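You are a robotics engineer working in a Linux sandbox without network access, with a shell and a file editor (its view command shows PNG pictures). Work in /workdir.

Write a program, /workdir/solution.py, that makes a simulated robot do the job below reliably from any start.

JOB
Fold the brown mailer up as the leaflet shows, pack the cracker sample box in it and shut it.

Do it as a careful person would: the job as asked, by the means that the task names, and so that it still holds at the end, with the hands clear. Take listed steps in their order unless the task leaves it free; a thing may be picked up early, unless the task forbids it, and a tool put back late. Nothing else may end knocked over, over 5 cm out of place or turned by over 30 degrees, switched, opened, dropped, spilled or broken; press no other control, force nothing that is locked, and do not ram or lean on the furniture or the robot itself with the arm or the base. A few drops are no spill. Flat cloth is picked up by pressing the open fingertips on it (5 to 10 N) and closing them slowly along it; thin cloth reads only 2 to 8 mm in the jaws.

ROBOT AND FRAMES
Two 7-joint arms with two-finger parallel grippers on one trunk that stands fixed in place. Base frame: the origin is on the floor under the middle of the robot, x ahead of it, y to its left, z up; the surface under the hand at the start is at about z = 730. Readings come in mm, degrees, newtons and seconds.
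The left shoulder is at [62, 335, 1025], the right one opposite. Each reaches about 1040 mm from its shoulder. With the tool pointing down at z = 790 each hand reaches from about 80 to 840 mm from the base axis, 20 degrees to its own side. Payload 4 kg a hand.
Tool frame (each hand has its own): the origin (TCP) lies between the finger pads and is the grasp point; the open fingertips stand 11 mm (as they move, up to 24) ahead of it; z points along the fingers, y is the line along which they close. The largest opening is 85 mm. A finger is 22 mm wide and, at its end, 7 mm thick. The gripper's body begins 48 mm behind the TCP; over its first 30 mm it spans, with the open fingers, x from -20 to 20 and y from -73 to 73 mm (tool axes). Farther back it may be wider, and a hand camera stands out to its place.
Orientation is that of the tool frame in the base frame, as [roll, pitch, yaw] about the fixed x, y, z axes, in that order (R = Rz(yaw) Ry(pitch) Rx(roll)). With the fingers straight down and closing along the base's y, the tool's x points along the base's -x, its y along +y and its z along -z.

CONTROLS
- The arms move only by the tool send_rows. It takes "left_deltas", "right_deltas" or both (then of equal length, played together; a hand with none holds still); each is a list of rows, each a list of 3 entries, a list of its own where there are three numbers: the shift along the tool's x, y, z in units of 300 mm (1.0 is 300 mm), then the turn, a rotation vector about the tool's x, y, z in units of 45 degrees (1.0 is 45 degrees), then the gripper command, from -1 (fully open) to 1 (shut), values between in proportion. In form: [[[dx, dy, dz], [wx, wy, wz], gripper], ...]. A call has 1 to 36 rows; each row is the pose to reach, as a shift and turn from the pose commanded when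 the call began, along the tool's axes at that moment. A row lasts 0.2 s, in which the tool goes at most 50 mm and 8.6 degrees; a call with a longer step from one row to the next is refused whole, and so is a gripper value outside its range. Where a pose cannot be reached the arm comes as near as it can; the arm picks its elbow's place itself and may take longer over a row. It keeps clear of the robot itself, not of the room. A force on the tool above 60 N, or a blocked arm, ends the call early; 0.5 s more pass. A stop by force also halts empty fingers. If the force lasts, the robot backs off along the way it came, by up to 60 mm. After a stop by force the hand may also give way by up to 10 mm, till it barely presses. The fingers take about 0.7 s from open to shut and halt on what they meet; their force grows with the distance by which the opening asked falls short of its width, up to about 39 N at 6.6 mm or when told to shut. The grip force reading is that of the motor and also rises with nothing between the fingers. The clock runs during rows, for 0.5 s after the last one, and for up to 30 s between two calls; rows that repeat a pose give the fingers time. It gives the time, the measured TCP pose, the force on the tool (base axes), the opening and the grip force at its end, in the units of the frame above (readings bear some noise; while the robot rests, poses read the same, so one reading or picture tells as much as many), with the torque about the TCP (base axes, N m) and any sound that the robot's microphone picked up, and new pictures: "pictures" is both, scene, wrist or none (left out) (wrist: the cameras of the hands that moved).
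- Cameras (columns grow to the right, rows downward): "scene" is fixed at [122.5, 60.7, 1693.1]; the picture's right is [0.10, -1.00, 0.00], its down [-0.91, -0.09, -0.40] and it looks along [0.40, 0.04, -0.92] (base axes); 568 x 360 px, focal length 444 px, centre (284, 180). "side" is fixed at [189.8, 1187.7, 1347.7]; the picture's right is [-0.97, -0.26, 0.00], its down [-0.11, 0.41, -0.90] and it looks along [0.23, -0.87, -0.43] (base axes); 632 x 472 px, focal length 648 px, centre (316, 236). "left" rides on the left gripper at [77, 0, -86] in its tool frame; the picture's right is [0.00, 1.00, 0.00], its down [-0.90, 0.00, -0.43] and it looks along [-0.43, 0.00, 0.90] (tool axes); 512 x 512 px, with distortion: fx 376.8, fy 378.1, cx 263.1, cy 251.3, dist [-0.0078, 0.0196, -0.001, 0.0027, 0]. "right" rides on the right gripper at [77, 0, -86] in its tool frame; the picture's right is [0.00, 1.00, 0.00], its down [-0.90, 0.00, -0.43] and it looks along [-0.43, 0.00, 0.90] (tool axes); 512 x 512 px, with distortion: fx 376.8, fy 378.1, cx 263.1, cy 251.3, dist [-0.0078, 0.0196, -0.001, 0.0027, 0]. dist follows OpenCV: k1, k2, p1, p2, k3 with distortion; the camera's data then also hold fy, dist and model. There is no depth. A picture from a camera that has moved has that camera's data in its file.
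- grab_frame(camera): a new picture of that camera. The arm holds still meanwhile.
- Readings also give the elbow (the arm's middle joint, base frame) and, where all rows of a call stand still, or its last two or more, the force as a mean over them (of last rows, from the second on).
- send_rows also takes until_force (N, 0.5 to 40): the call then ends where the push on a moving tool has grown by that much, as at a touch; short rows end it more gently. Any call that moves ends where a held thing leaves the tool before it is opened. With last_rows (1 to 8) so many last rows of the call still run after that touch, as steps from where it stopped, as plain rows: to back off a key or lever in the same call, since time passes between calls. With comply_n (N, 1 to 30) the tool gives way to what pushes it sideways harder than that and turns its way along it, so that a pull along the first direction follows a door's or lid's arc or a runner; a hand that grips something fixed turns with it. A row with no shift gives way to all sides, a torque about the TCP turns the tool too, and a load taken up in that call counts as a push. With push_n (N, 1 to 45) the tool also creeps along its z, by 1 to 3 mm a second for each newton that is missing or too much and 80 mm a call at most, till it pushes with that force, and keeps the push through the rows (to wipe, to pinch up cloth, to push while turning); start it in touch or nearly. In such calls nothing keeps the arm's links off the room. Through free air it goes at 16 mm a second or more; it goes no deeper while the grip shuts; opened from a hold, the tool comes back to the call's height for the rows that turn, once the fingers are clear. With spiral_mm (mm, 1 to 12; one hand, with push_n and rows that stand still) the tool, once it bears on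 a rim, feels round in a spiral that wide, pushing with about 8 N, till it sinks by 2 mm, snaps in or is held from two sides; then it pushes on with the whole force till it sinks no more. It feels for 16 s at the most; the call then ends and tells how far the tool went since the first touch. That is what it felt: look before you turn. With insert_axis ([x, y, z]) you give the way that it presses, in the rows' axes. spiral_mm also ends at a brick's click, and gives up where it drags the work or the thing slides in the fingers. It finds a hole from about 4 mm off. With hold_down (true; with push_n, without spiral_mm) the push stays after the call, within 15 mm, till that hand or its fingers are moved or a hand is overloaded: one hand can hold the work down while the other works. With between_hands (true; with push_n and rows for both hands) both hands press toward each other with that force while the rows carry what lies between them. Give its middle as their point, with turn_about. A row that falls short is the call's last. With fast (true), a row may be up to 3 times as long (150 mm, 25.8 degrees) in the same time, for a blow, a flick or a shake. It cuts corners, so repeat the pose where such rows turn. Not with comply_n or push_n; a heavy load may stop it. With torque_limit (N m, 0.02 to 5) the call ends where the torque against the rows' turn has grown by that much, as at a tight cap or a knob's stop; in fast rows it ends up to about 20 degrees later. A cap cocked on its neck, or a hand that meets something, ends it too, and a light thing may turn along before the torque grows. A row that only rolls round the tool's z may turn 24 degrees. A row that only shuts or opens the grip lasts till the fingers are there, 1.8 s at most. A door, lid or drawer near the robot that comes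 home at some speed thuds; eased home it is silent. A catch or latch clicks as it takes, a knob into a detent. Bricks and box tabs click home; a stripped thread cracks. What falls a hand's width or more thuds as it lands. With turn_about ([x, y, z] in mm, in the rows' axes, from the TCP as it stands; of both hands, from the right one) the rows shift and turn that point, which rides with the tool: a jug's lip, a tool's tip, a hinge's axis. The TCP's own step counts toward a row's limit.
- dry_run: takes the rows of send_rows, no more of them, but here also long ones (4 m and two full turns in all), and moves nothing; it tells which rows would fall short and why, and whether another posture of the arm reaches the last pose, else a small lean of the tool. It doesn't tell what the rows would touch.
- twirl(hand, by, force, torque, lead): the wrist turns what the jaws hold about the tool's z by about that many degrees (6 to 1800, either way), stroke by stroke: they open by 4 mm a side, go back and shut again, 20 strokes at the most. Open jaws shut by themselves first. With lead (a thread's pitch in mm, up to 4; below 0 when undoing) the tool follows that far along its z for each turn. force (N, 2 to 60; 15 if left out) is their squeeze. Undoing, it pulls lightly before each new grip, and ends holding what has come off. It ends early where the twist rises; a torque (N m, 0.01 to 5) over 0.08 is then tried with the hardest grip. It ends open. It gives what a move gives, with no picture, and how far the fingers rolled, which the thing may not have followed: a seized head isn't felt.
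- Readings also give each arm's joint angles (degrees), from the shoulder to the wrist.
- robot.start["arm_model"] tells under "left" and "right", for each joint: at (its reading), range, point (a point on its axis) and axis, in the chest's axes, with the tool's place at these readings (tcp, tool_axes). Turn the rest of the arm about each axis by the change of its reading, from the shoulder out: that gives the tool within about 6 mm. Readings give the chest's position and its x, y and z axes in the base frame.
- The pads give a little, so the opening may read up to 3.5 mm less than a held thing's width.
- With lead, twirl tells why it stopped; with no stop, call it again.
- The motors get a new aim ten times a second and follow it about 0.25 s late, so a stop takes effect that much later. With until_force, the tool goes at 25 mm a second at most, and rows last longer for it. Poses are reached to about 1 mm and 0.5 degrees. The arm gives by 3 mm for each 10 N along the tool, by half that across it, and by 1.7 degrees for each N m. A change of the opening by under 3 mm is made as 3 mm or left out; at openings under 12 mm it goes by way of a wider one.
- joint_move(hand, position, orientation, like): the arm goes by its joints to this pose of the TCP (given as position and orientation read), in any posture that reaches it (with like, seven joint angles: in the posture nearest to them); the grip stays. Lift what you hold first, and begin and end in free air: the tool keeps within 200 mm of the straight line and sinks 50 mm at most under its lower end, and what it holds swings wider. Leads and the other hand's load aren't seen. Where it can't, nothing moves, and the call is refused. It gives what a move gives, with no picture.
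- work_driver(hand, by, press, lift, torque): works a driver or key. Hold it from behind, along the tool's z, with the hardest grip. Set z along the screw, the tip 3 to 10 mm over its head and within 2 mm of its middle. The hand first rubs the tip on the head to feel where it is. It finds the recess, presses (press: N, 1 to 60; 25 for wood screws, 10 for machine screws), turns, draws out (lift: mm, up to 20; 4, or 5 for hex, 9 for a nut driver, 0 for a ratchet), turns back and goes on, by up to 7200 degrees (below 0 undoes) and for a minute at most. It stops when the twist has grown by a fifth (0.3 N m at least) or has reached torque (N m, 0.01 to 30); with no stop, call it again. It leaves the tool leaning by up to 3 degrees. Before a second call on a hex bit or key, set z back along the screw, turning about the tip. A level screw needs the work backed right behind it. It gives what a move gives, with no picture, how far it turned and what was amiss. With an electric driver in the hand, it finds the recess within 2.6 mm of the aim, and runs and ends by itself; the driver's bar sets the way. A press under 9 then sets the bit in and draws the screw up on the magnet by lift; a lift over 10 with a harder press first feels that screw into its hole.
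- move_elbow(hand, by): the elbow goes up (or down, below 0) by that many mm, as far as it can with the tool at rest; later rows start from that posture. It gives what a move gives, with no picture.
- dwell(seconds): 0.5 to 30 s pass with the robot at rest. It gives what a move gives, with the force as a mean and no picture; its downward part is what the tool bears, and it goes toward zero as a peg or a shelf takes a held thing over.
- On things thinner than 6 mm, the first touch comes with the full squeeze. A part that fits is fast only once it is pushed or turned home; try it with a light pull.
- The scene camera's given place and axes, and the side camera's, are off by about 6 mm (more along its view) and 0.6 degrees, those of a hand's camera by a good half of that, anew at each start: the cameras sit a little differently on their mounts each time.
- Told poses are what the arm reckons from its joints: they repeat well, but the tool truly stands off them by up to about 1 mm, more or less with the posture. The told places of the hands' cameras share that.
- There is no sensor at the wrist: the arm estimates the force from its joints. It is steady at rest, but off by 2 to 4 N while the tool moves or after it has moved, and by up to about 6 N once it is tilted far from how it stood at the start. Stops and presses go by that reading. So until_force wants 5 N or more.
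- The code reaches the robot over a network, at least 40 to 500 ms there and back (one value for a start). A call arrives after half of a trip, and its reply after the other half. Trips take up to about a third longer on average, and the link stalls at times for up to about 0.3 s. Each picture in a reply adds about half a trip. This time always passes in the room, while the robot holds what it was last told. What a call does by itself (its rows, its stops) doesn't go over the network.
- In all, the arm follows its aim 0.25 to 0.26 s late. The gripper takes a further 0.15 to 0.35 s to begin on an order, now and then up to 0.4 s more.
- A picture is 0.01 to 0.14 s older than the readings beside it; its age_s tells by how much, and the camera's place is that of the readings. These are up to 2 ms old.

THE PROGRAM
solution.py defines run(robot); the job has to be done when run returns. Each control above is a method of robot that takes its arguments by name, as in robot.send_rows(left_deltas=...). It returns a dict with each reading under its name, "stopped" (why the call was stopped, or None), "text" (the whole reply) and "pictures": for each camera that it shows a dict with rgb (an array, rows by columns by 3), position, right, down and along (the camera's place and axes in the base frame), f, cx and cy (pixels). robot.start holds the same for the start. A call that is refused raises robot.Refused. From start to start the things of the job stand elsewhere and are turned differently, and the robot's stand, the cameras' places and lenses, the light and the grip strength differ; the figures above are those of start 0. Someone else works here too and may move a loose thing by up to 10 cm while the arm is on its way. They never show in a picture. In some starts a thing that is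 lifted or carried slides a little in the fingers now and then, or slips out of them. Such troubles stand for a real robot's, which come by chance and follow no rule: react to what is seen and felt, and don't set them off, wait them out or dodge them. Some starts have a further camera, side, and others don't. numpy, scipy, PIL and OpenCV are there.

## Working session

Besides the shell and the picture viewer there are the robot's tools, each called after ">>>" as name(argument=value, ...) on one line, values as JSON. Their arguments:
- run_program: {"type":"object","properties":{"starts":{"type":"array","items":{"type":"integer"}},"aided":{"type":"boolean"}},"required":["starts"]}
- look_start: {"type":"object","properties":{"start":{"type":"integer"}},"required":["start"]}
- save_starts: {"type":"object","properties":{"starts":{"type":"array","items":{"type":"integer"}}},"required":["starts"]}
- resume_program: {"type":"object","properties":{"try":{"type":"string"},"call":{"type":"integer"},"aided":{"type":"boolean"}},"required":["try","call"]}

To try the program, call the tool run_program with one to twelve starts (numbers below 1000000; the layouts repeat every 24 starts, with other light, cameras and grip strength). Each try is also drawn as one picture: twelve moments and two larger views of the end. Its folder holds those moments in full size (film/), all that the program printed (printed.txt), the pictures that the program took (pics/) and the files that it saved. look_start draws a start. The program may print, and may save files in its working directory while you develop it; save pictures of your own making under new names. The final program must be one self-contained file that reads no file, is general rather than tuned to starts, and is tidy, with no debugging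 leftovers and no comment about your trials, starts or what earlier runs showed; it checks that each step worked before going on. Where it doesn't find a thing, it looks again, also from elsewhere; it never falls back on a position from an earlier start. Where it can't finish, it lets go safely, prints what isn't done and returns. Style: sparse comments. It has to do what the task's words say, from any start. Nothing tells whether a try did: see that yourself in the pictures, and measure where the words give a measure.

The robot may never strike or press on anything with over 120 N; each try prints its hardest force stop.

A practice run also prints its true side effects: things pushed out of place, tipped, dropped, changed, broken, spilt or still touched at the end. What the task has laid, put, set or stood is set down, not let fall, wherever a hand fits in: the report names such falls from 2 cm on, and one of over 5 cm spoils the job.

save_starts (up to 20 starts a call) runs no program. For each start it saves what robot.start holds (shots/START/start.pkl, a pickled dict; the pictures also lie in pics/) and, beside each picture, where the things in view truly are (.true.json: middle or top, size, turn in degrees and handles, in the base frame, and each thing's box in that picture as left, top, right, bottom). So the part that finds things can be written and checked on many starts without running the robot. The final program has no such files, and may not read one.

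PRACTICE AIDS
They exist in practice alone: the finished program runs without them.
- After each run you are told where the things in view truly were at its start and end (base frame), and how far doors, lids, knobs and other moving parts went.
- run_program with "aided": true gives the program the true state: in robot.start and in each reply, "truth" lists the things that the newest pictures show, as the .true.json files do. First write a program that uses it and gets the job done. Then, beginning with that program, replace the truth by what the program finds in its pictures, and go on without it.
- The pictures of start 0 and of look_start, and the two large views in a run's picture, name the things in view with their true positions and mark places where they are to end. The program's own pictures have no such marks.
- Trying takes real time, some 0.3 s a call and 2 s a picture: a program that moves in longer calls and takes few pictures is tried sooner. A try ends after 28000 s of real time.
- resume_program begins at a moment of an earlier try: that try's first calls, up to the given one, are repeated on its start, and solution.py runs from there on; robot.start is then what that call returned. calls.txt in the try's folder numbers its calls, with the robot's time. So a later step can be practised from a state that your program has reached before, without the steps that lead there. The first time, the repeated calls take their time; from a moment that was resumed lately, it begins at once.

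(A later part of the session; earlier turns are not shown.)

View /workdir/runs/067_start1689/film.png

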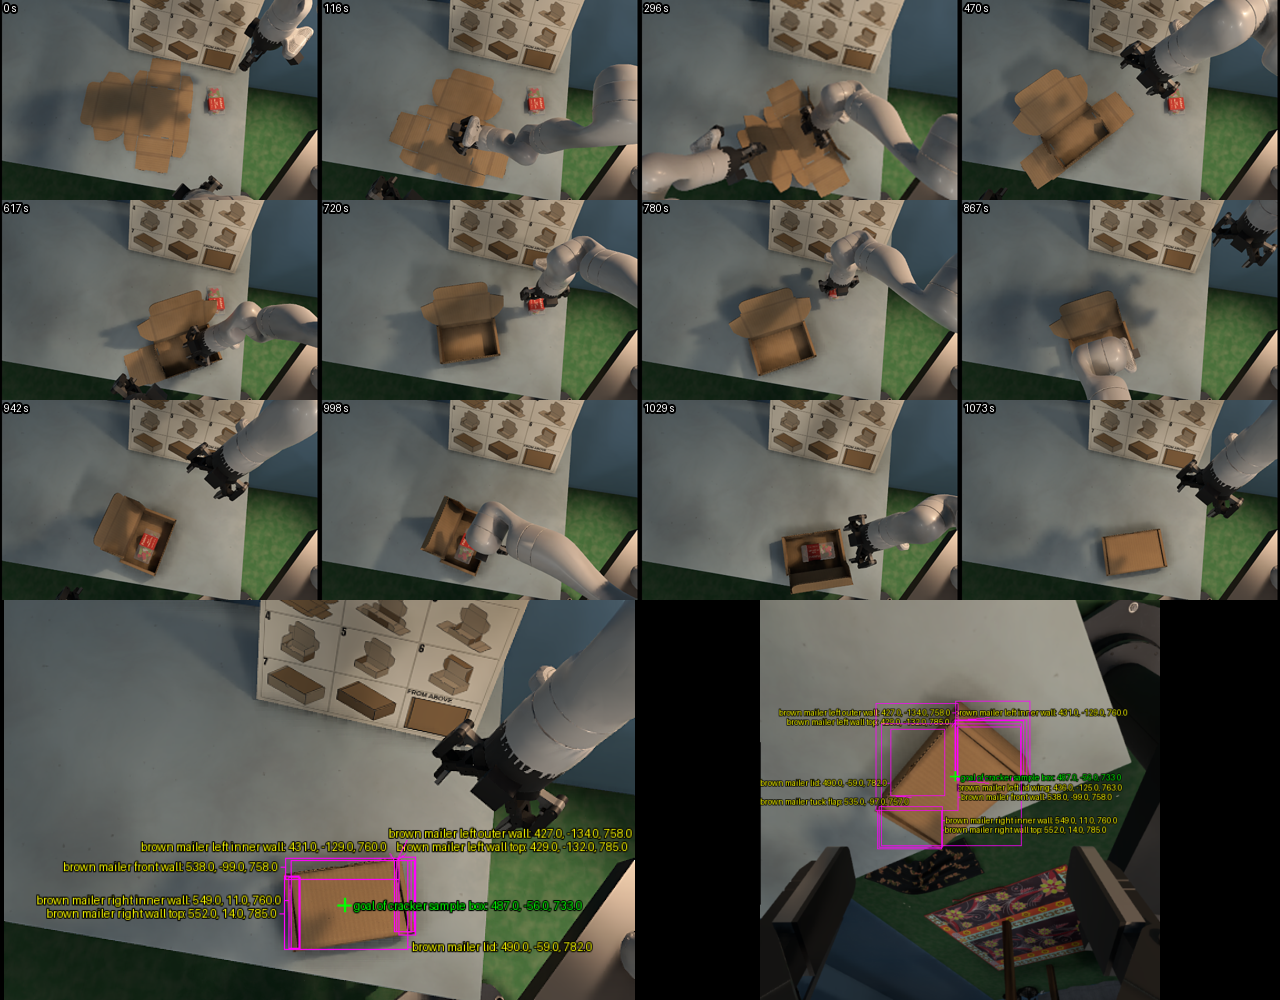

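>>> run_program(starts=[1714,1739,1764,1789,1814,1839,1864])

```text
start 1714: the program ran to its end; ended at 1037 s after 461 calls; force stops 0; side effects: none; picture: runs/068_start1714/film.png
truly, at the start (base frame, mm): brown mailer middle [485.0, 226.0, 731.0], turned -124.0 degrees; cracker sample box middle [457.0, -42.0, 744.0], turned 147.0 degrees; brown mailer inside top [488.0, 224.0, 733.0], turned -124.0 degrees; brown mailer left front ear middle [481.0, 375.0, 731.0], turned to -0.0 degrees (shut 90.0, open 0.0); brown mailer left wall top middle [571.0, 354.0, 731.0], turned to 0.0 degrees (shut 90.0, open 0.0); brown mailer left inner wall middle [588.0, 379.0, 731.0], turned to 0.0 degrees (shut 90.0, open 0.0); brown mailer left outer wall middle [555.0, 330.0, 731.0], turned to 0.0 degrees (shut 90.0, open 0.0); brown mailer front wall middle [412.0, 275.0, 731.0], turned to 0.0 degrees (shut 90.0, open 0.0); brown mailer left back ear middle [625.0, 279.0, 731.0], turned to 0.0 degrees (shut 90.0, open 0.0); brown mailer right inner wall middle [382.0, 73.0, 731.0], turned to 0.0 degrees (shut 90.0, open 0.0); brown mailer right wall top middle [399.0, 97.0, 731.0], turned to 0.0 degrees (shut 90.0, open 0.0); brown mailer right outer wall middle [415.0, 122.0, 731.0], turned to 0.0 degrees (shut 90.0, open 0.0); brown mailer right back ear middle [489.0, 76.0, 731.0], turned to 0.0 degrees (shut 90.0, open 0.0); brown mailer back wall middle [558.0, 177.0, 731.0], turned to -0.0 degrees (shut 90.0, open 0.0); brown mailer right front ear middle [345.0, 173.0, 731.0], turned to -0.0 degrees (shut 90.0, open 0.0); brown mailer left lid wing middle [691.0, 216.0, 731.0], turned to 0.0 degrees (shut 90.0, open 0.0)
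truly, at the end (base frame, mm): brown mailer middle [492.0, 62.0, 731.0], turned 130.0 degrees; cracker sample box middle [483.0, 74.0, 747.0], turned -48.0 degrees; brown mailer inside top [489.0, 59.0, 733.0], turned 130.0 degrees; brown mailer right wall top middle [430.0, 134.0, 785.0], turned to 84.3 degrees (shut 90.0, open 0.0); brown mailer right front ear middle [456.0, 157.0, 757.0], turned to 89.5 degrees (shut 90.0, open 0.0); brown mailer right lid wing middle [437.0, 128.0, 763.0], turned to 95.0 degrees (shut 90.0, open 0.0); brown mailer right outer wall middle [428.0, 137.0, 758.0], turned to 89.5 degrees (shut 90.0, open 0.0); brown mailer right inner wall middle [432.0, 132.0, 759.0], turned to 94.9 degrees (shut 90.0, open 0.0); brown mailer left wall top middle [554.0, -10.0, 785.0], turned to 78.6 degrees (shut 90.0, open 0.0); brown mailer lid middle [492.0, 62.0, 782.0], turned to 90.8 degrees (shut 90.0, open 0.0); brown mailer right back ear middle [404.0, 112.0, 756.0], turned to 89.6 degrees (shut 90.0, open 0.0); brown mailer left back ear middle [528.0, -32.0, 756.0], turned to 89.6 degrees (shut 90.0, open 0.0); brown mailer front wall middle [539.0, 102.0, 758.0], turned to 89.0 degrees (shut 90.0, open 0.0); brown mailer tuck flap middle [537.0, 100.0, 757.0], turned to 88.8 degrees (shut 90.0, open 0.0); brown mailer left lid wing middle [547.0, -2.0, 763.0], turned to 97.3 degrees (shut 90.0, open 0.0); brown mailer left inner wall middle [551.0, -7.0, 760.0], turned to 100.5 degrees (shut 90.0, open 0.0)
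truly, parts that move: brown mailer left front ear turns from 90 (shut) to 0 (open) degrees: -0 at the start, -71.1 to 151.2 on the way, 89.5 at the end; brown mailer left wall top turns from 90 (shut) to 0 (open) degrees: 0 at the start, 0 to 80.4 on the way, 78.6 at the end; brown mailer left inner wall turns from 90 (shut) to 0 (open) degrees: 0 at the start, 0 to 140.8 on the way, 100.5 at the end; brown mailer left outer wall turns from 90 (shut) to 0 (open) degrees: 0 at the start, 0 to 90.6 on the way, 89.6 at the end; brown mailer front wall turns from 90 (shut) to 0 (open) degrees: 0 at the start, 0 to 158.6 on the way, 89 at the end; brown mailer left back ear turns from 90 (shut) to 0 (open) degrees: 0 at the start, -55.5 to 145.1 on the way, 89.6 at the end; brown mailer right inner wall turns from 90 (shut) to 0 (open) degrees: 0 at the start, 0 to 129.2 on the way, 94.9 at the end; brown mailer right wall top turns from 90 (shut) to 0 (open) degrees: 0 at the start, 0 to 86 on the way, 84.3 at the end
The cracker box is packed and the mailer is shut.

start 1739: the program ran to its end; ended at 958 s after 505 calls; force stops 0; side effects: none; picture: runs/068_start1739/film.png
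truly, at the start (base frame, mm): brown mailer middle [604.0, 284.0, 731.0], turned -70.0 degrees; cracker sample box middle [431.0, 45.0, 744.0], turned 157.0 degrees; brown mailer inside top [607.0, 286.0, 733.0], turned -70.0 degrees; brown mailer left inner wall middle [540.0, 457.0, 731.0], turned to 0.0 degrees (shut 90.0, open 0.0); brown mailer left wall top middle [550.0, 430.0, 731.0], turned to 0.0 degrees (shut 90.0, open 0.0); brown mailer left outer wall middle [560.0, 402.0, 731.0], turned to 0.0 degrees (shut 90.0, open 0.0); brown mailer left back ear middle [643.0, 429.0, 731.0], turned to 0.0 degrees (shut 90.0, open 0.0); brown mailer left front ear middle [480.0, 369.0, 731.0], turned to -0.0 degrees (shut 90.0, open 0.0); brown mailer left lid wing middle [732.0, 445.0, 731.0], turned to 0.0 degrees (shut 90.0, open 0.0); brown mailer back wall middle [686.0, 315.0, 731.0], turned to -0.0 degrees (shut 90.0, open 0.0); brown mailer front wall middle [521.0, 254.0, 731.0], turned to 0.0 degrees (shut 90.0, open 0.0); brown mailer lid middle [767.0, 345.0, 731.0], turned to -0.0 degrees (shut 90.0, open 0.0); brown mailer right front ear middle [564.0, 140.0, 731.0], turned to -0.0 degrees (shut 90.0, open 0.0); brown mailer tuck flap middle [845.0, 374.0, 731.0], turned to -0.0 degrees (shut 90.0, open 0.0); brown mailer right outer wall middle [647.0, 167.0, 731.0], turned to 0.0 degrees (shut 90.0, open 0.0); brown mailer right back ear middle [727.0, 200.0, 731.0], turned to 0.0 degrees (shut 90.0, open 0.0)
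truly, at the end (base frame, mm): brown mailer middle [493.0, 61.0, 731.0], turned 130.0 degrees; cracker sample box middle [487.0, 72.0, 747.0], turned -51.0 degrees; brown mailer inside top [490.0, 59.0, 733.0], turned 130.0 degrees; brown mailer right wall top middle [432.0, 134.0, 785.0], turned to 78.9 degrees (shut 90.0, open 0.0); brown mailer right front ear middle [459.0, 156.0, 757.0], turned to 89.5 degrees (shut 90.0, open 0.0); brown mailer right lid wing middle [439.0, 127.0, 763.0], turned to 94.9 degrees (shut 90.0, open 0.0); brown mailer right inner wall middle [435.0, 131.0, 760.0], turned to 100.2 degrees (shut 90.0, open 0.0); brown mailer right outer wall middle [430.0, 137.0, 758.0], turned to 89.6 degrees (shut 90.0, open 0.0); brown mailer left wall top middle [555.0, -12.0, 785.0], turned to 78.6 degrees (shut 90.0, open 0.0); brown mailer lid middle [493.0, 61.0, 782.0], turned to 90.8 degrees (shut 90.0, open 0.0); brown mailer right back ear middle [406.0, 112.0, 756.0], turned to 89.6 degrees (shut 90.0, open 0.0); brown mailer left back ear middle [529.0, -33.0, 756.0], turned to 89.6 degrees (shut 90.0, open 0.0); brown mailer front wall middle [541.0, 101.0, 758.0], turned to 89.1 degrees (shut 90.0, open 0.0); brown mailer tuck flap middle [539.0, 99.0, 757.0], turned to 88.7 degrees (shut 90.0, open 0.0); brown mailer left lid wing middle [550.0, -4.0, 763.0], turned to 91.4 degrees (shut 90.0, open 0.0); brown mailer back wall middle [447.0, 22.0, 758.0], turned to 91.4 degrees (shut 90.0, open 0.0)
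truly, parts that move: brown mailer left inner wall turns from 90 (shut) to 0 (open) degrees: 0 at the start, 0 to 140 on the way, 100.5 at the end; brown mailer left wall top turns from 90 (shut) to 0 (open) degrees: 0 at the start, 0 to 80.3 on the way, 78.6 at the end; brown mailer left outer wall turns from 90 (shut) to 0 (open) degrees: 0 at the start, 0 to 90.6 on the way, 89.6 at the end; brown mailer left back ear turns from 90 (shut) to 0 (open) degrees: 0 at the start, -38.1 to 141.6 on the way, 89.6 at the end; brown mailer left front ear turns from 90 (shut) to 0 (open) degrees: -0 at the start, -54.6 to 151.8 on the way, 89.5 at the end; brown mailer left lid wing turns from 90 (shut) to 0 (open) degrees: 0 at the start, -0.1 to 158.8 on the way, 91.4 at the end; brown mailer back wall turns from 90 (shut) to 0 (open) degrees: -0 at the start, -0 to 149.4 on the way, 91.4 at the end; brown mailer front wall turns from 90 (shut) to 0 (open) degrees: 0 at the start, 0 to 153.5 on the way, 89.1 at the end
The cracker box is packed and the mailer is shut.

start 1764: the program ran to its end; ended at 1098 s after 534 calls; force stops 0; side effects: none; picture: runs/068_start1764/film.png
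truly, at the start (base frame, mm): brown mailer middle [626.0, 218.0, 731.0], turned -154.0 degrees; cracker sample box middle [539.0, -47.0, 744.0], turned -171.0 degrees; brown mailer inside top [628.0, 214.0, 733.0], turned -154.0 degrees; brown mailer right lid wing middle [609.0, 12.0, 731.0], turned to 0.0 degrees (shut 90.0, open 0.0); brown mailer right front ear middle [478.0, 241.0, 731.0], turned to -0.0 degrees (shut 90.0, open 0.0); brown mailer right back ear middle [555.0, 86.0, 731.0], turned to 0.0 degrees (shut 90.0, open 0.0); brown mailer front wall middle [587.0, 296.0, 731.0], turned to 0.0 degrees (shut 90.0, open 0.0); brown mailer right outer wall middle [514.0, 162.0, 731.0], turned to 0.0 degrees (shut 90.0, open 0.0); brown mailer tuck flap middle [741.0, -13.0, 731.0], turned to -0.0 degrees (shut 90.0, open 0.0); brown mailer right wall top middle [487.0, 149.0, 731.0], turned to 0.0 degrees (shut 90.0, open 0.0); brown mailer right inner wall middle [461.0, 136.0, 731.0], turned to 0.0 degrees (shut 90.0, open 0.0); brown mailer lid middle [704.0, 62.0, 731.0], turned to -0.0 degrees (shut 90.0, open 0.0); brown mailer back wall middle [665.0, 139.0, 731.0], turned to -0.0 degrees (shut 90.0, open 0.0); brown mailer left front ear middle [697.0, 350.0, 731.0], turned to -0.0 degrees (shut 90.0, open 0.0); brown mailer left outer wall middle [738.0, 273.0, 731.0], turned to 0.0 degrees (shut 90.0, open 0.0)
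truly, at the end (base frame, mm): brown mailer middle [489.0, -59.0, 731.0], turned 50.0 degrees; cracker sample box middle [500.0, -49.0, 747.0], turned -128.0 degrees; brown mailer inside top [486.0, -57.0, 733.0], turned 50.0 degrees; brown mailer left wall top middle [428.0, -132.0, 785.0], turned to 78.3 degrees (shut 90.0, open 0.0); brown mailer left front ear middle [454.0, -154.0, 757.0], turned to 89.5 degrees (shut 90.0, open 0.0); brown mailer left lid wing middle [434.0, -125.0, 763.0], turned to 93.2 degrees (shut 90.0, open 0.0); brown mailer left inner wall middle [430.0, -129.0, 760.0], turned to 100.8 degrees (shut 90.0, open 0.0); brown mailer left outer wall middle [425.0, -134.0, 758.0], turned to 89.6 degrees (shut 90.0, open 0.0); brown mailer right wall top middle [551.0, 14.0, 785.0], turned to 81.3 degrees (shut 90.0, open 0.0); brown mailer lid middle [489.0, -59.0, 782.0], turned to 90.8 degrees (shut 90.0, open 0.0); brown mailer left back ear middle [402.0, -110.0, 756.0], turned to 89.6 degrees (shut 90.0, open 0.0); brown mailer right back ear middle [525.0, 35.0, 756.0], turned to 89.6 degrees (shut 90.0, open 0.0); brown mailer front wall middle [536.0, -99.0, 758.0], turned to 89.1 degrees (shut 90.0, open 0.0); brown mailer tuck flap middle [534.0, -97.0, 757.0], turned to 88.7 degrees (shut 90.0, open 0.0); brown mailer right lid wing middle [545.0, 6.0, 763.0], turned to 93.1 degrees (shut 90.0, open 0.0); brown mailer right inner wall middle [548.0, 11.0, 759.0], turned to 97.8 degrees (shut 90.0, open 0.0)
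truly, parts that move: brown mailer right lid wing turns from 90 (shut) to 0 (open) degrees: 0 at the start, -0.3 to 160.9 on the way, 93.1 at the end; brown mailer right front ear turns from 90 (shut) to 0 (open) degrees: -0 at the start, -48.3 to 150.6 on the way, 89.5 at the end; brown mailer right back ear turns from 90 (shut) to 0 (open) degrees: 0 at the start, -53.2 to 143.3 on the way, 89.6 at the end; brown mailer front wall turns from 90 (shut) to 0 (open) degrees: 0 at the start, 0 to 151.8 on the way, 89.1 at the end; brown mailer right outer wall turns from 90 (shut) to 0 (open) degrees: 0 at the start, 0 to 90.5 on the way, 89.5 at the end; brown mailer tuck flap turns from 90 (shut) to 0 (open) degrees: -0 at the start, -8.2 to 141.7 on the way, 88.7 at the end; brown mailer right wall top turns from 90 (shut) to 0 (open) degrees: 0 at the start, 0 to 83.5 on the way, 81.3 at the end; brown mailer right inner wall turns from 90 (shut) to 0 (open) degrees: 0 at the start, 0 to 134.4 on the way, 97.8 at the end
The cracker box is packed and the mailer is shut.

start 1789: the program ran to its end; ended at 1114 s after 567 calls; force stops 0; side effects: none; picture: runs/068_start1789/film.png
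truly, at the start (base frame, mm): brown mailer middle [623.0, -104.0, 731.0], turned -47.0 degrees; cracker sample box middle [463.0, -280.0, 744.0], turned 89.0 degrees; brown mailer inside top [626.0, -101.0, 733.0], turned -47.0 degrees; mailer leaflet middle [703.0, -466.0, 863.0], turned -150.0 degrees; brown mailer right front ear middle [643.0, -252.0, 731.0], turned to -0.0 degrees (shut 90.0, open 0.0); brown mailer front wall middle [559.0, -164.0, 731.0], turned to 0.0 degrees (shut 90.0, open 0.0); brown mailer left inner wall middle [496.0, 30.0, 731.0], turned to 0.0 degrees (shut 90.0, open 0.0); brown mailer left wall top middle [516.0, 9.0, 731.0], turned to 0.0 degrees (shut 90.0, open 0.0); brown mailer left outer wall middle [537.0, -13.0, 731.0], turned to 0.0 degrees (shut 90.0, open 0.0); brown mailer right outer wall middle [708.0, -195.0, 731.0], turned to 0.0 degrees (shut 90.0, open 0.0); brown mailer left front ear middle [476.0, -75.0, 731.0], turned to -0.0 degrees (shut 90.0, open 0.0); brown mailer right wall top middle [729.0, -217.0, 731.0], turned to 0.0 degrees (shut 90.0, open 0.0); brown mailer left back ear middle [602.0, 44.0, 731.0], turned to 0.0 degrees (shut 90.0, open 0.0); brown mailer right inner wall middle [749.0, -238.0, 731.0], turned to 0.0 degrees (shut 90.0, open 0.0); brown mailer left lid wing middle [678.0, 95.0, 731.0], turned to 0.0 degrees (shut 90.0, open 0.0); brown mailer right back ear middle [770.0, -133.0, 731.0], turned to 0.0 degrees (shut 90.0, open 0.0)
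truly, at the end (base frame, mm): brown mailer middle [521.0, -149.0, 731.0], turned 41.0 degrees; cracker sample box middle [533.0, -139.0, 747.0], turned -139.0 degrees; brown mailer inside top [518.0, -146.0, 733.0], turned 41.0 degrees; brown mailer left wall top middle [449.0, -212.0, 785.0], turned to 79.1 degrees (shut 90.0, open 0.0); brown mailer left front ear middle [472.0, -238.0, 757.0], turned to 89.5 degrees (shut 90.0, open 0.0); brown mailer left lid wing middle [457.0, -206.0, 763.0], turned to 95.7 degrees (shut 90.0, open 0.0); brown mailer left inner wall middle [452.0, -209.0, 760.0], turned to 100.0 degrees (shut 90.0, open 0.0); brown mailer left outer wall middle [446.0, -214.0, 758.0], turned to 89.6 degrees (shut 90.0, open 0.0); brown mailer lid middle [521.0, -149.0, 782.0], turned to 90.8 degrees (shut 90.0, open 0.0); brown mailer left back ear middle [427.0, -186.0, 756.0], turned to 89.6 degrees (shut 90.0, open 0.0); brown mailer right wall top middle [593.0, -87.0, 785.0], turned to 80.3 degrees (shut 90.0, open 0.0); brown mailer front wall middle [561.0, -196.0, 758.0], turned to 89.0 degrees (shut 90.0, open 0.0); brown mailer tuck flap middle [559.0, -194.0, 757.0], turned to 88.8 degrees (shut 90.0, open 0.0); brown mailer right back ear middle [570.0, -61.0, 756.0], turned to 89.6 degrees (shut 90.0, open 0.0); brown mailer back wall middle [481.0, -103.0, 758.0], turned to 91.4 degrees (shut 90.0, open 0.0); brown mailer right lid wing middle [586.0, -94.0, 763.0], turned to 94.1 degrees (shut 90.0, open 0.0)
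truly, parts that move: brown mailer right front ear turns from 90 (shut) to 0 (open) degrees: -0 at the start, -71.9 to 150 on the way, 89.5 at the end; brown mailer front wall turns from 90 (shut) to 0 (open) degrees: 0 at the start, 0 to 158.9 on the way, 89 at the end; brown mailer left inner wall turns from 90 (shut) to 0 (open) degrees: 0 at the start, 0 to 140.8 on the way, 100 at the end; brown mailer left wall top turns from 90 (shut) to 0 (open) degrees: 0 at the start, 0 to 80.7 on the way, 79.1 at the end; brown mailer left outer wall turns from 90 (shut) to 0 (open) degrees: 0 at the start, 0 to 90.6 on the way, 89.6 at the end; brown mailer right outer wall turns from 90 (shut) to 0 (open) degrees: 0 at the start, 0 to 90.5 on the way, 89.6 at the end; brown mailer left front ear turns from 90 (shut) to 0 (open) degrees: -0 at the start, -71.9 to 154.2 on the way, 89.5 at the end; brown mailer right wall top turns from 90 (shut) to 0 (open) degrees: 0 at the start, 0 to 82 on the way, 80.3 at the end
The cracker box is packed and the mailer is shut.

start 1814: the program ran to its end; ended at 1005 s after 503 calls; force stops 0; side effects: none; picture: runs/068_start1814/film.png
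truly, at the start (base frame, mm): brown mailer middle [611.0, 295.0, 731.0], turned -131.0 degrees; cracker sample box middle [519.0, -44.0, 744.0], turned 177.0 degrees; brown mailer inside top [614.0, 293.0, 733.0], turned -131.0 degrees; brown mailer front wall middle [545.0, 353.0, 731.0], turned to 0.0 degrees (shut 90.0, open 0.0); brown mailer right front ear middle [465.0, 261.0, 731.0], turned to -0.0 degrees (shut 90.0, open 0.0); brown mailer left front ear middle [626.0, 444.0, 731.0], turned to -0.0 degrees (shut 90.0, open 0.0); brown mailer right outer wall middle [529.0, 201.0, 731.0], turned to 0.0 degrees (shut 90.0, open 0.0); brown mailer left outer wall middle [694.0, 389.0, 731.0], turned to 0.0 degrees (shut 90.0, open 0.0); brown mailer right wall top middle [509.0, 179.0, 731.0], turned to 0.0 degrees (shut 90.0, open 0.0); brown mailer left wall top middle [713.0, 412.0, 731.0], turned to 0.0 degrees (shut 90.0, open 0.0); brown mailer right inner wall middle [490.0, 157.0, 731.0], turned to 0.0 degrees (shut 90.0, open 0.0); brown mailer back wall middle [677.0, 237.0, 731.0], turned to -0.0 degrees (shut 90.0, open 0.0); brown mailer left inner wall middle [733.0, 434.0, 731.0], turned to 0.0 degrees (shut 90.0, open 0.0); brown mailer right back ear middle [596.0, 146.0, 731.0], turned to 0.0 degrees (shut 90.0, open 0.0); brown mailer left back ear middle [757.0, 330.0, 731.0], turned to 0.0 degrees (shut 90.0, open 0.0); brown mailer lid middle [742.0, 180.0, 731.0], turned to -0.0 degrees (shut 90.0, open 0.0)
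truly, at the end (base frame, mm): brown mailer middle [491.0, 61.0, 731.0], turned 130.0 degrees; cracker sample box middle [484.0, 71.0, 747.0], turned -49.0 degrees; brown mailer inside top [488.0, 58.0, 733.0], turned 130.0 degrees; brown mailer right wall top middle [429.0, 133.0, 785.0], turned to 83.5 degrees (shut 90.0, open 0.0); brown mailer right front ear middle [456.0, 156.0, 757.0], turned to 89.5 degrees (shut 90.0, open 0.0); brown mailer right lid wing middle [437.0, 126.0, 763.0], turned to 96.3 degrees (shut 90.0, open 0.0); brown mailer right outer wall middle [427.0, 136.0, 758.0], turned to 89.5 degrees (shut 90.0, open 0.0); brown mailer right inner wall middle [432.0, 131.0, 759.0], turned to 95.7 degrees (shut 90.0, open 0.0); brown mailer left wall top middle [552.0, -12.0, 785.0], turned to 79.2 degrees (shut 90.0, open 0.0); brown mailer lid middle [491.0, 61.0, 782.0], turned to 90.8 degrees (shut 90.0, open 0.0); brown mailer right back ear middle [404.0, 112.0, 756.0], turned to 89.6 degrees (shut 90.0, open 0.0); brown mailer left back ear middle [527.0, -33.0, 756.0], turned to 89.6 degrees (shut 90.0, open 0.0); brown mailer front wall middle [538.0, 101.0, 758.0], turned to 89.0 degrees (shut 90.0, open 0.0); brown mailer tuck flap middle [536.0, 99.0, 757.0], turned to 88.8 degrees (shut 90.0, open 0.0); brown mailer left lid wing middle [547.0, -4.0, 763.0], turned to 94.6 degrees (shut 90.0, open 0.0); brown mailer left inner wall middle [550.0, -9.0, 760.0], turned to 99.9 degrees (shut 90.0, open 0.0)
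truly, parts that move: brown mailer front wall turns from 90 (shut) to 0 (open) degrees: 0 at the start, 0 to 151.8 on the way, 89 at the end; brown mailer right front ear turns from 90 (shut) to 0 (open) degrees: -0 at the start, -48.4 to 149.1 on the way, 89.5 at the end; brown mailer left front ear turns from 90 (shut) to 0 (open) degrees: -0 at the start, -48.4 to 152.8 on the way, 89.5 at the end; brown mailer right outer wall turns from 90 (shut) to 0 (open) degrees: 0 at the start, 0 to 90.5 on the way, 89.5 at the end; brown mailer left outer wall turns from 90 (shut) to 0 (open) degrees: 0 at the start, 0 to 90.6 on the way, 89.6 at the end; brown mailer right wall top turns from 90 (shut) to 0 (open) degrees: 0 at the start, 0 to 85.3 on the way, 83.5 at the end; brown mailer left wall top turns from 90 (shut) to 0 (open) degrees: 0 at the start, 0 to 80.9 on the way, 79.2 at the end; brown mailer right inner wall turns from 90 (shut) to 0 (open) degrees: 0 at the start, 0 to 130.9 on the way, 95.7 at the end
The cracker box is packed and the mailer is shut.

start 1839: the program ran to its end; ended at 2037 s after 2041 calls; force stops 1, the hardest at 60 N; side effects: none; picture: runs/068_start1839/film.png
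truly, at the start (base frame, mm): brown mailer middle [547.0, 81.0, 731.0], turned -85.0 degrees; cracker sample box middle [507.0, -204.0, 744.0], turned -116.0 degrees; brown mailer inside top [551.0, 82.0, 733.0], turned -85.0 degrees; brown mailer left wall top middle [532.0, 235.0, 731.0], turned to 0.0 degrees (shut 90.0, open 0.0); brown mailer left inner wall middle [529.0, 265.0, 731.0], turned to 0.0 degrees (shut 90.0, open 0.0); brown mailer left outer wall middle [535.0, 206.0, 731.0], turned to 0.0 degrees (shut 90.0, open 0.0); brown mailer left front ear middle [449.0, 195.0, 731.0], turned to -0.0 degrees (shut 90.0, open 0.0); brown mailer left back ear middle [622.0, 211.0, 731.0], turned to 0.0 degrees (shut 90.0, open 0.0); brown mailer front wall middle [460.0, 73.0, 731.0], turned to 0.0 degrees (shut 90.0, open 0.0); brown mailer back wall middle [635.0, 90.0, 731.0], turned to -0.0 degrees (shut 90.0, open 0.0); brown mailer left lid wing middle [712.0, 204.0, 731.0], turned to 0.0 degrees (shut 90.0, open 0.0); brown mailer right inner wall middle [565.0, -102.0, 731.0], turned to 0.0 degrees (shut 90.0, open 0.0); brown mailer right wall top middle [562.0, -73.0, 731.0], turned to 0.0 degrees (shut 90.0, open 0.0); brown mailer lid middle [721.0, 98.0, 731.0], turned to -0.0 degrees (shut 90.0, open 0.0); brown mailer right front ear middle [472.0, -48.0, 731.0], turned to -0.0 degrees (shut 90.0, open 0.0); brown mailer right outer wall middle [559.0, -43.0, 731.0], turned to 0.0 degrees (shut 90.0, open 0.0)
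truly, at the end (base frame, mm): brown mailer middle [610.0, 58.0, 731.0], turned -92.0 degrees; cracker sample box middle [507.0, -204.0, 744.0], turned -116.0 degrees; brown mailer inside top [614.0, 58.0, 733.0], turned -92.0 degrees; brown mailer right lid wing middle [698.0, -51.0, 839.0], turned to 0.0 degrees (shut 90.0, open 0.0); brown mailer left lid wing middle [704.0, 162.0, 839.0], turned to 0.0 degrees (shut 90.0, open 0.0); brown mailer right wall top middle [608.0, -37.0, 785.0], turned to 78.4 degrees (shut 90.0, open 0.0); brown mailer left inner wall middle [613.0, 164.0, 786.0], turned to 83.6 degrees (shut 90.0, open 0.0); brown mailer left wall top middle [613.0, 189.0, 777.0], turned to 30.9 degrees (shut 90.0, open 0.0); brown mailer tuck flap middle [740.0, 54.0, 910.0], turned to -0.7 degrees (shut 90.0, open 0.0); brown mailer right front ear middle [573.0, -36.0, 757.0], turned to 89.5 degrees (shut 90.0, open 0.0); brown mailer right outer wall middle [607.0, -41.0, 758.0], turned to 89.6 degrees (shut 90.0, open 0.0); brown mailer right inner wall middle [608.0, -33.0, 760.0], turned to 100.7 degrees (shut 90.0, open 0.0); brown mailer left front ear middle [578.0, 155.0, 757.0], turned to 86.5 degrees (shut 90.0, open 0.0); brown mailer lid middle [700.0, 56.0, 837.0], turned to -29.1 degrees (shut 90.0, open 0.0); brown mailer left outer wall middle [613.0, 173.0, 753.0], turned to 52.0 degrees (shut 90.0, open 0.0); brown mailer right back ear middle [642.0, -38.0, 757.0], turned to 89.5 degrees (shut 90.0, open 0.0)
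truly, parts that move: brown mailer left wall top turns from 90 (shut) to 0 (open) degrees: 0 at the start, 0 to 55 on the way, 30.9 at the end; brown mailer left inner wall turns from 90 (shut) to 0 (open) degrees: 0 at the start, 0 to 141.3 on the way, 83.6 at the end; brown mailer left outer wall turns from 90 (shut) to 0 (open) degrees: 0 at the start, 0 to 90.6 on the way, 52 at the end; brown mailer left front ear turns from 90 (shut) to 0 (open) degrees: -0 at the start, -72.1 to 150.5 on the way, 86.5 at the end; brown mailer left back ear turns from 90 (shut) to 0 (open) degrees: 0 at the start, -43.5 to 143.7 on the way, 87.4 at the end; brown mailer front wall turns from 90 (shut) to 0 (open) degrees: 0 at the start, 0 to 159 on the way, 89.2 at the end; brown mailer back wall turns from 90 (shut) to 0 (open) degrees: -0 at the start, -0 to 150.7 on the way, 90.5 at the end; brown mailer left lid wing turns from 90 (shut) to 0 (open) degrees: 0 at the start, 0 to 0 on the way, 0 at the end
Stopped: could not roll the left wall over and lock it. Not done: roll the left wall over and lock it, pack the cracker box, bend the right wing in, bend the left wing in, bend the tuck flap in, shut the lid.

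start 1864: the program ran to its end; ended at 838 s after 429 calls; force stops 0; side effects: none; picture: runs/068_start1864/film.png
truly, at the start (base frame, mm): brown mailer middle [543.0, 148.0, 731.0], turned -44.0 degrees; cracker sample box middle [643.0, -156.0, 744.0], turned -42.0 degrees; brown mailer inside top [546.0, 150.0, 733.0], turned -44.0 degrees; brown mailer left outer wall middle [454.0, 235.0, 731.0], turned to 0.0 degrees (shut 90.0, open 0.0); brown mailer left wall top middle [432.0, 256.0, 731.0], turned to 0.0 degrees (shut 90.0, open 0.0); brown mailer left back ear middle [516.0, 295.0, 731.0], turned to 0.0 degrees (shut 90.0, open 0.0); brown mailer left inner wall middle [411.0, 276.0, 731.0], turned to 0.0 degrees (shut 90.0, open 0.0); brown mailer right front ear middle [570.0, 0.0, 731.0], turned to -0.0 degrees (shut 90.0, open 0.0); brown mailer left front ear middle [395.0, 171.0, 731.0], turned to -0.0 degrees (shut 90.0, open 0.0); brown mailer back wall middle [605.0, 211.0, 731.0], turned to -0.0 degrees (shut 90.0, open 0.0); brown mailer left lid wing middle [590.0, 348.0, 731.0], turned to 0.0 degrees (shut 90.0, open 0.0); brown mailer front wall middle [482.0, 85.0, 731.0], turned to 0.0 degrees (shut 90.0, open 0.0); brown mailer lid middle [665.0, 272.0, 731.0], turned to -0.0 degrees (shut 90.0, open 0.0); brown mailer right inner wall middle [675.0, 19.0, 731.0], turned to 0.0 degrees (shut 90.0, open 0.0); brown mailer right wall top middle [654.0, 39.0, 731.0], turned to 0.0 degrees (shut 90.0, open 0.0); brown mailer right outer wall middle [632.0, 60.0, 731.0], turned to 0.0 degrees (shut 90.0, open 0.0)
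truly, at the end (base frame, mm): brown mailer middle [488.0, 64.0, 731.0], turned 130.0 degrees; cracker sample box middle [501.0, 53.0, 747.0], turned 131.0 degrees; brown mailer inside top [485.0, 61.0, 733.0], turned 130.0 degrees; brown mailer right wall top middle [427.0, 136.0, 785.0], turned to 85.0 degrees (shut 90.0, open 0.0); brown mailer right front ear middle [453.0, 159.0, 757.0], turned to 89.5 degrees (shut 90.0, open 0.0); brown mailer right lid wing middle [434.0, 130.0, 763.0], turned to 94.5 degrees (shut 90.0, open 0.0); brown mailer right outer wall middle [425.0, 139.0, 758.0], turned to 89.5 degrees (shut 90.0, open 0.0); brown mailer right inner wall middle [429.0, 134.0, 759.0], turned to 94.2 degrees (shut 90.0, open 0.0); brown mailer left wall top middle [549.0, -9.0, 785.0], turned to 80.0 degrees (shut 90.0, open 0.0); brown mailer lid middle [488.0, 64.0, 782.0], turned to 90.8 degrees (shut 90.0, open 0.0); brown mailer right back ear middle [401.0, 115.0, 756.0], turned to 89.6 degrees (shut 90.0, open 0.0); brown mailer left back ear middle [524.0, -31.0, 756.0], turned to 89.6 degrees (shut 90.0, open 0.0); brown mailer front wall middle [535.0, 104.0, 758.0], turned to 89.0 degrees (shut 90.0, open 0.0); brown mailer tuck flap middle [533.0, 102.0, 757.0], turned to 88.8 degrees (shut 90.0, open 0.0); brown mailer left lid wing middle [544.0, -1.0, 763.0], turned to 93.0 degrees (shut 90.0, open 0.0); brown mailer left inner wall middle [547.0, -6.0, 760.0], turned to 99.1 degrees (shut 90.0, open 0.0)
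truly, parts that move: brown mailer left outer wall turns from 90 (shut) to 0 (open) degrees: 0 at the start, 0 to 90.6 on the way, 89.6 at the end; brown mailer left wall top turns from 90 (shut) to 0 (open) degrees: 0 at the start, 0 to 81.9 on the way, 80 at the end; brown mailer left back ear turns from 90 (shut) to 0 (open) degrees: 0 at the start, -46 to 140.9 on the way, 89.6 at the end; brown mailer left inner wall turns from 90 (shut) to 0 (open) degrees: 0 at the start, 0 to 139.2 on the way, 99.1 at the end; brown mailer right front ear turns from 90 (shut) to 0 (open) degrees: -0 at the start, -46.3 to 151.1 on the way, 89.5 at the end; brown mailer left front ear turns from 90 (shut) to 0 (open) degrees: -0 at the start, -46.3 to 152.2 on the way, 89.5 at the end; brown mailer back wall turns from 90 (shut) to 0 (open) degrees: -0 at the start, -0 to 151.4 on the way, 91.4 at the end; brown mailer left lid wing turns from 90 (shut) to 0 (open) degrees: 0 at the start, -0.2 to 160.8 on the way, 93 at the end
The cracker box is packed and the mailer is shut.
```

View /workdir/runs/068_start1839/film.png

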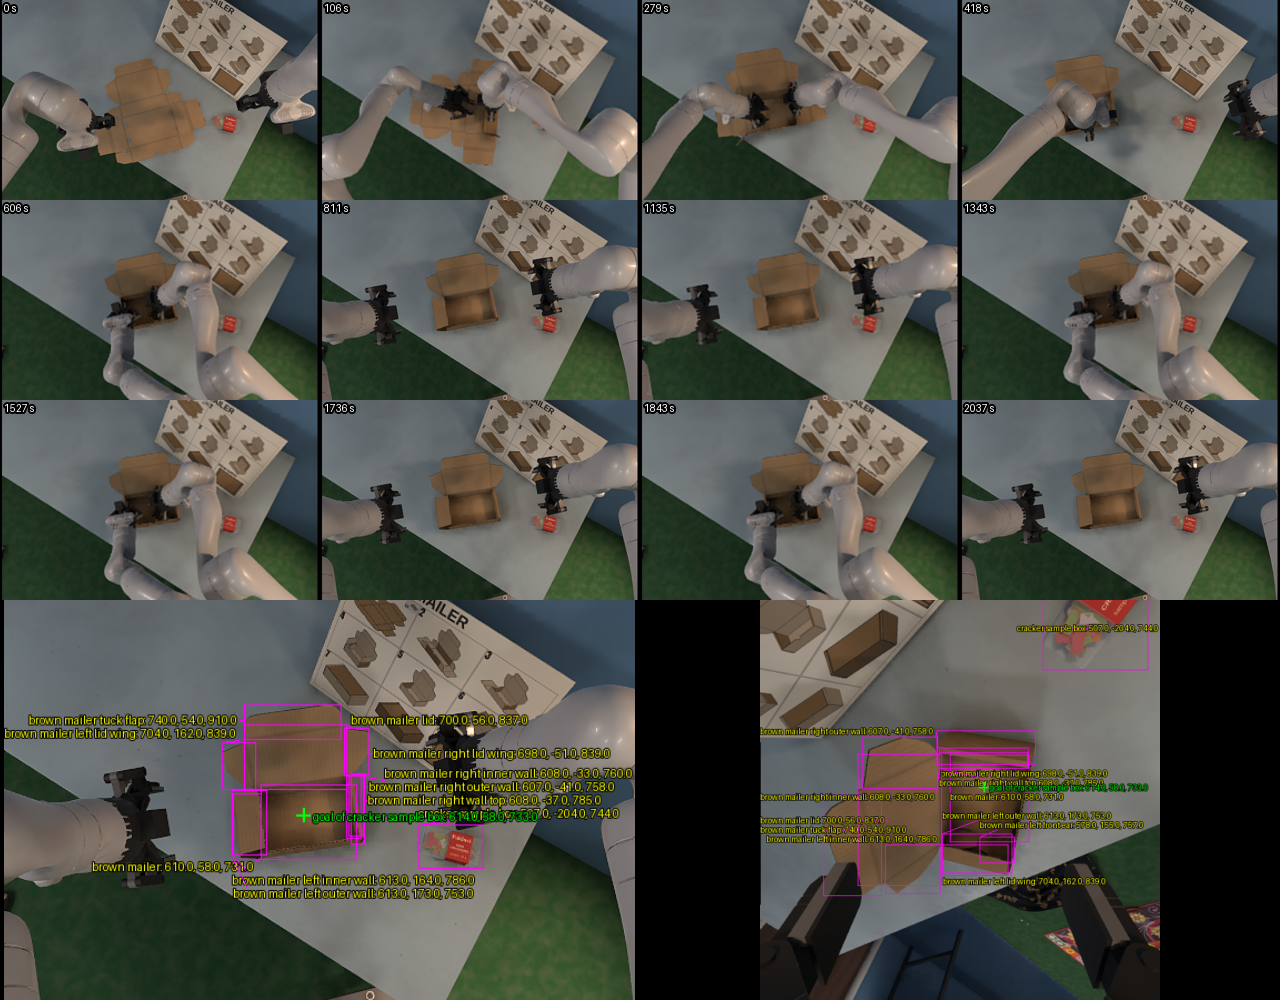

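```bash
cd /workdir && ls dev && wc -l dev/{core,model,sight,fit,skills,plan,job}.py && cat dev/mk.py dev/final.py dev/ed.py && cat runs/068_start1839/printed.txt && ls runs/068_start1839/pics | wc -l
```

```text
core.py
crop.py
dbg.py
e1.py
e10.py
e11.py
e12.py
e13.py
e14.py
e15.py
e16.py
e17.py
e18.py
e2.py
e3.py
e4.py
e5.py
e6.py
e7.py
e8.py
e9.py
ed.py
final.py
final_060.py
final_067.py
fit.py
hh.py
inj.py
inj2.py
inj3.py
job.py
layouts.pkl
lib0.py
map.py
mk.py
model.py
mont.py
names.py
off.py
plan.py
rect.py
s1.py
s2.py
sides.py
sides2.py
sight.py
skills.py
skills_062.bak
st.sh
sum.sh
t1.py
t10.py
t11.py
t12.py
t13.py
t14.py
t15.py
t16.py
t17.py
t18.py
t19.py
t2.py
t20.py
t21.py
t22.py
t23.py
t24.py
t3.py
t4.py
t5.py
t6.py
t7.py
t8.py
t9.py
u1.py
x.py
x1.py
y.py
  273 dev/core.py
   88 dev/model.py
   71 dev/sight.py
  165 dev/fit.py
  317 dev/skills.py
  252 dev/plan.py
  302 dev/job.py
 1468 total
# mk.py [stop=N] [run step]: builds solution.py; with run and step, prints the call to resume from
import sys,pickle,base64,os
rest=[a for a in sys.argv[1:] if '=' not in a]; opts=dict(a.split('=') for a in sys.argv[1:] if '=' in a); saved=''
if rest:
    d='runs/'+rest[0]; s=pickle.load(open(d+'/state.pkl','rb'))[int(rest[1])]
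    calls=[l.split() for l in open(d+'/calls.txt') if l.split()[0].isdigit()]
    print('resume',rest[0],min(calls,key=lambda l:abs(float(l[1])-s['t']))[:4]); saved=base64.b64encode(pickle.dumps(s)).decode()
open('solution.py','w').write(''.join(open(f'dev/{p}.py').read() for p in 'core dbg model sight fit skills plan job'.split())+f'\nSAVED={saved!r}\nSTOP={opts.get("stop",0)}\n'+(open(opts['add']).read() if 'add' in opts else ''))
compile(open('solution.py').read(),'solution.py','exec')
import re,sys
src=''.join(open(f'dev/{p}.py').read() for p in 'core model sight fit skills plan job'.split())
src=src.replace("        if not resumed(self):  #DEV\n            self.survey()\n","        self.survey()\n")
src=''.join(l for l in src.splitlines(True) if '#DEV' not in l)
compile(src,'s','exec'); open(sys.argv[1] if len(sys.argv)>1 else 'solution.py','w').write(src)
def sub(f,a,b):
    f='dev/'+f+'.py'; s=open(f).read(); assert s.count(a)==1,(f,s.count(a),a); open(f,'w').write(s.replace(a,b))
def block(f,a,z,b):
    f='dev/'+f+'.py'; s=open(f).read(); i=s.index(a); j=s.index(z,i+1) if z else len(s); open(f,'w').write(s[:i]+b+s[j:])
Stopped: could not roll the left wall over and lock it. Not done: roll the left wall over and lock it, pack the cracker box, bend the right wing in, bend the left wing in, bend the tuck flap in, shut the lid.
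332
```

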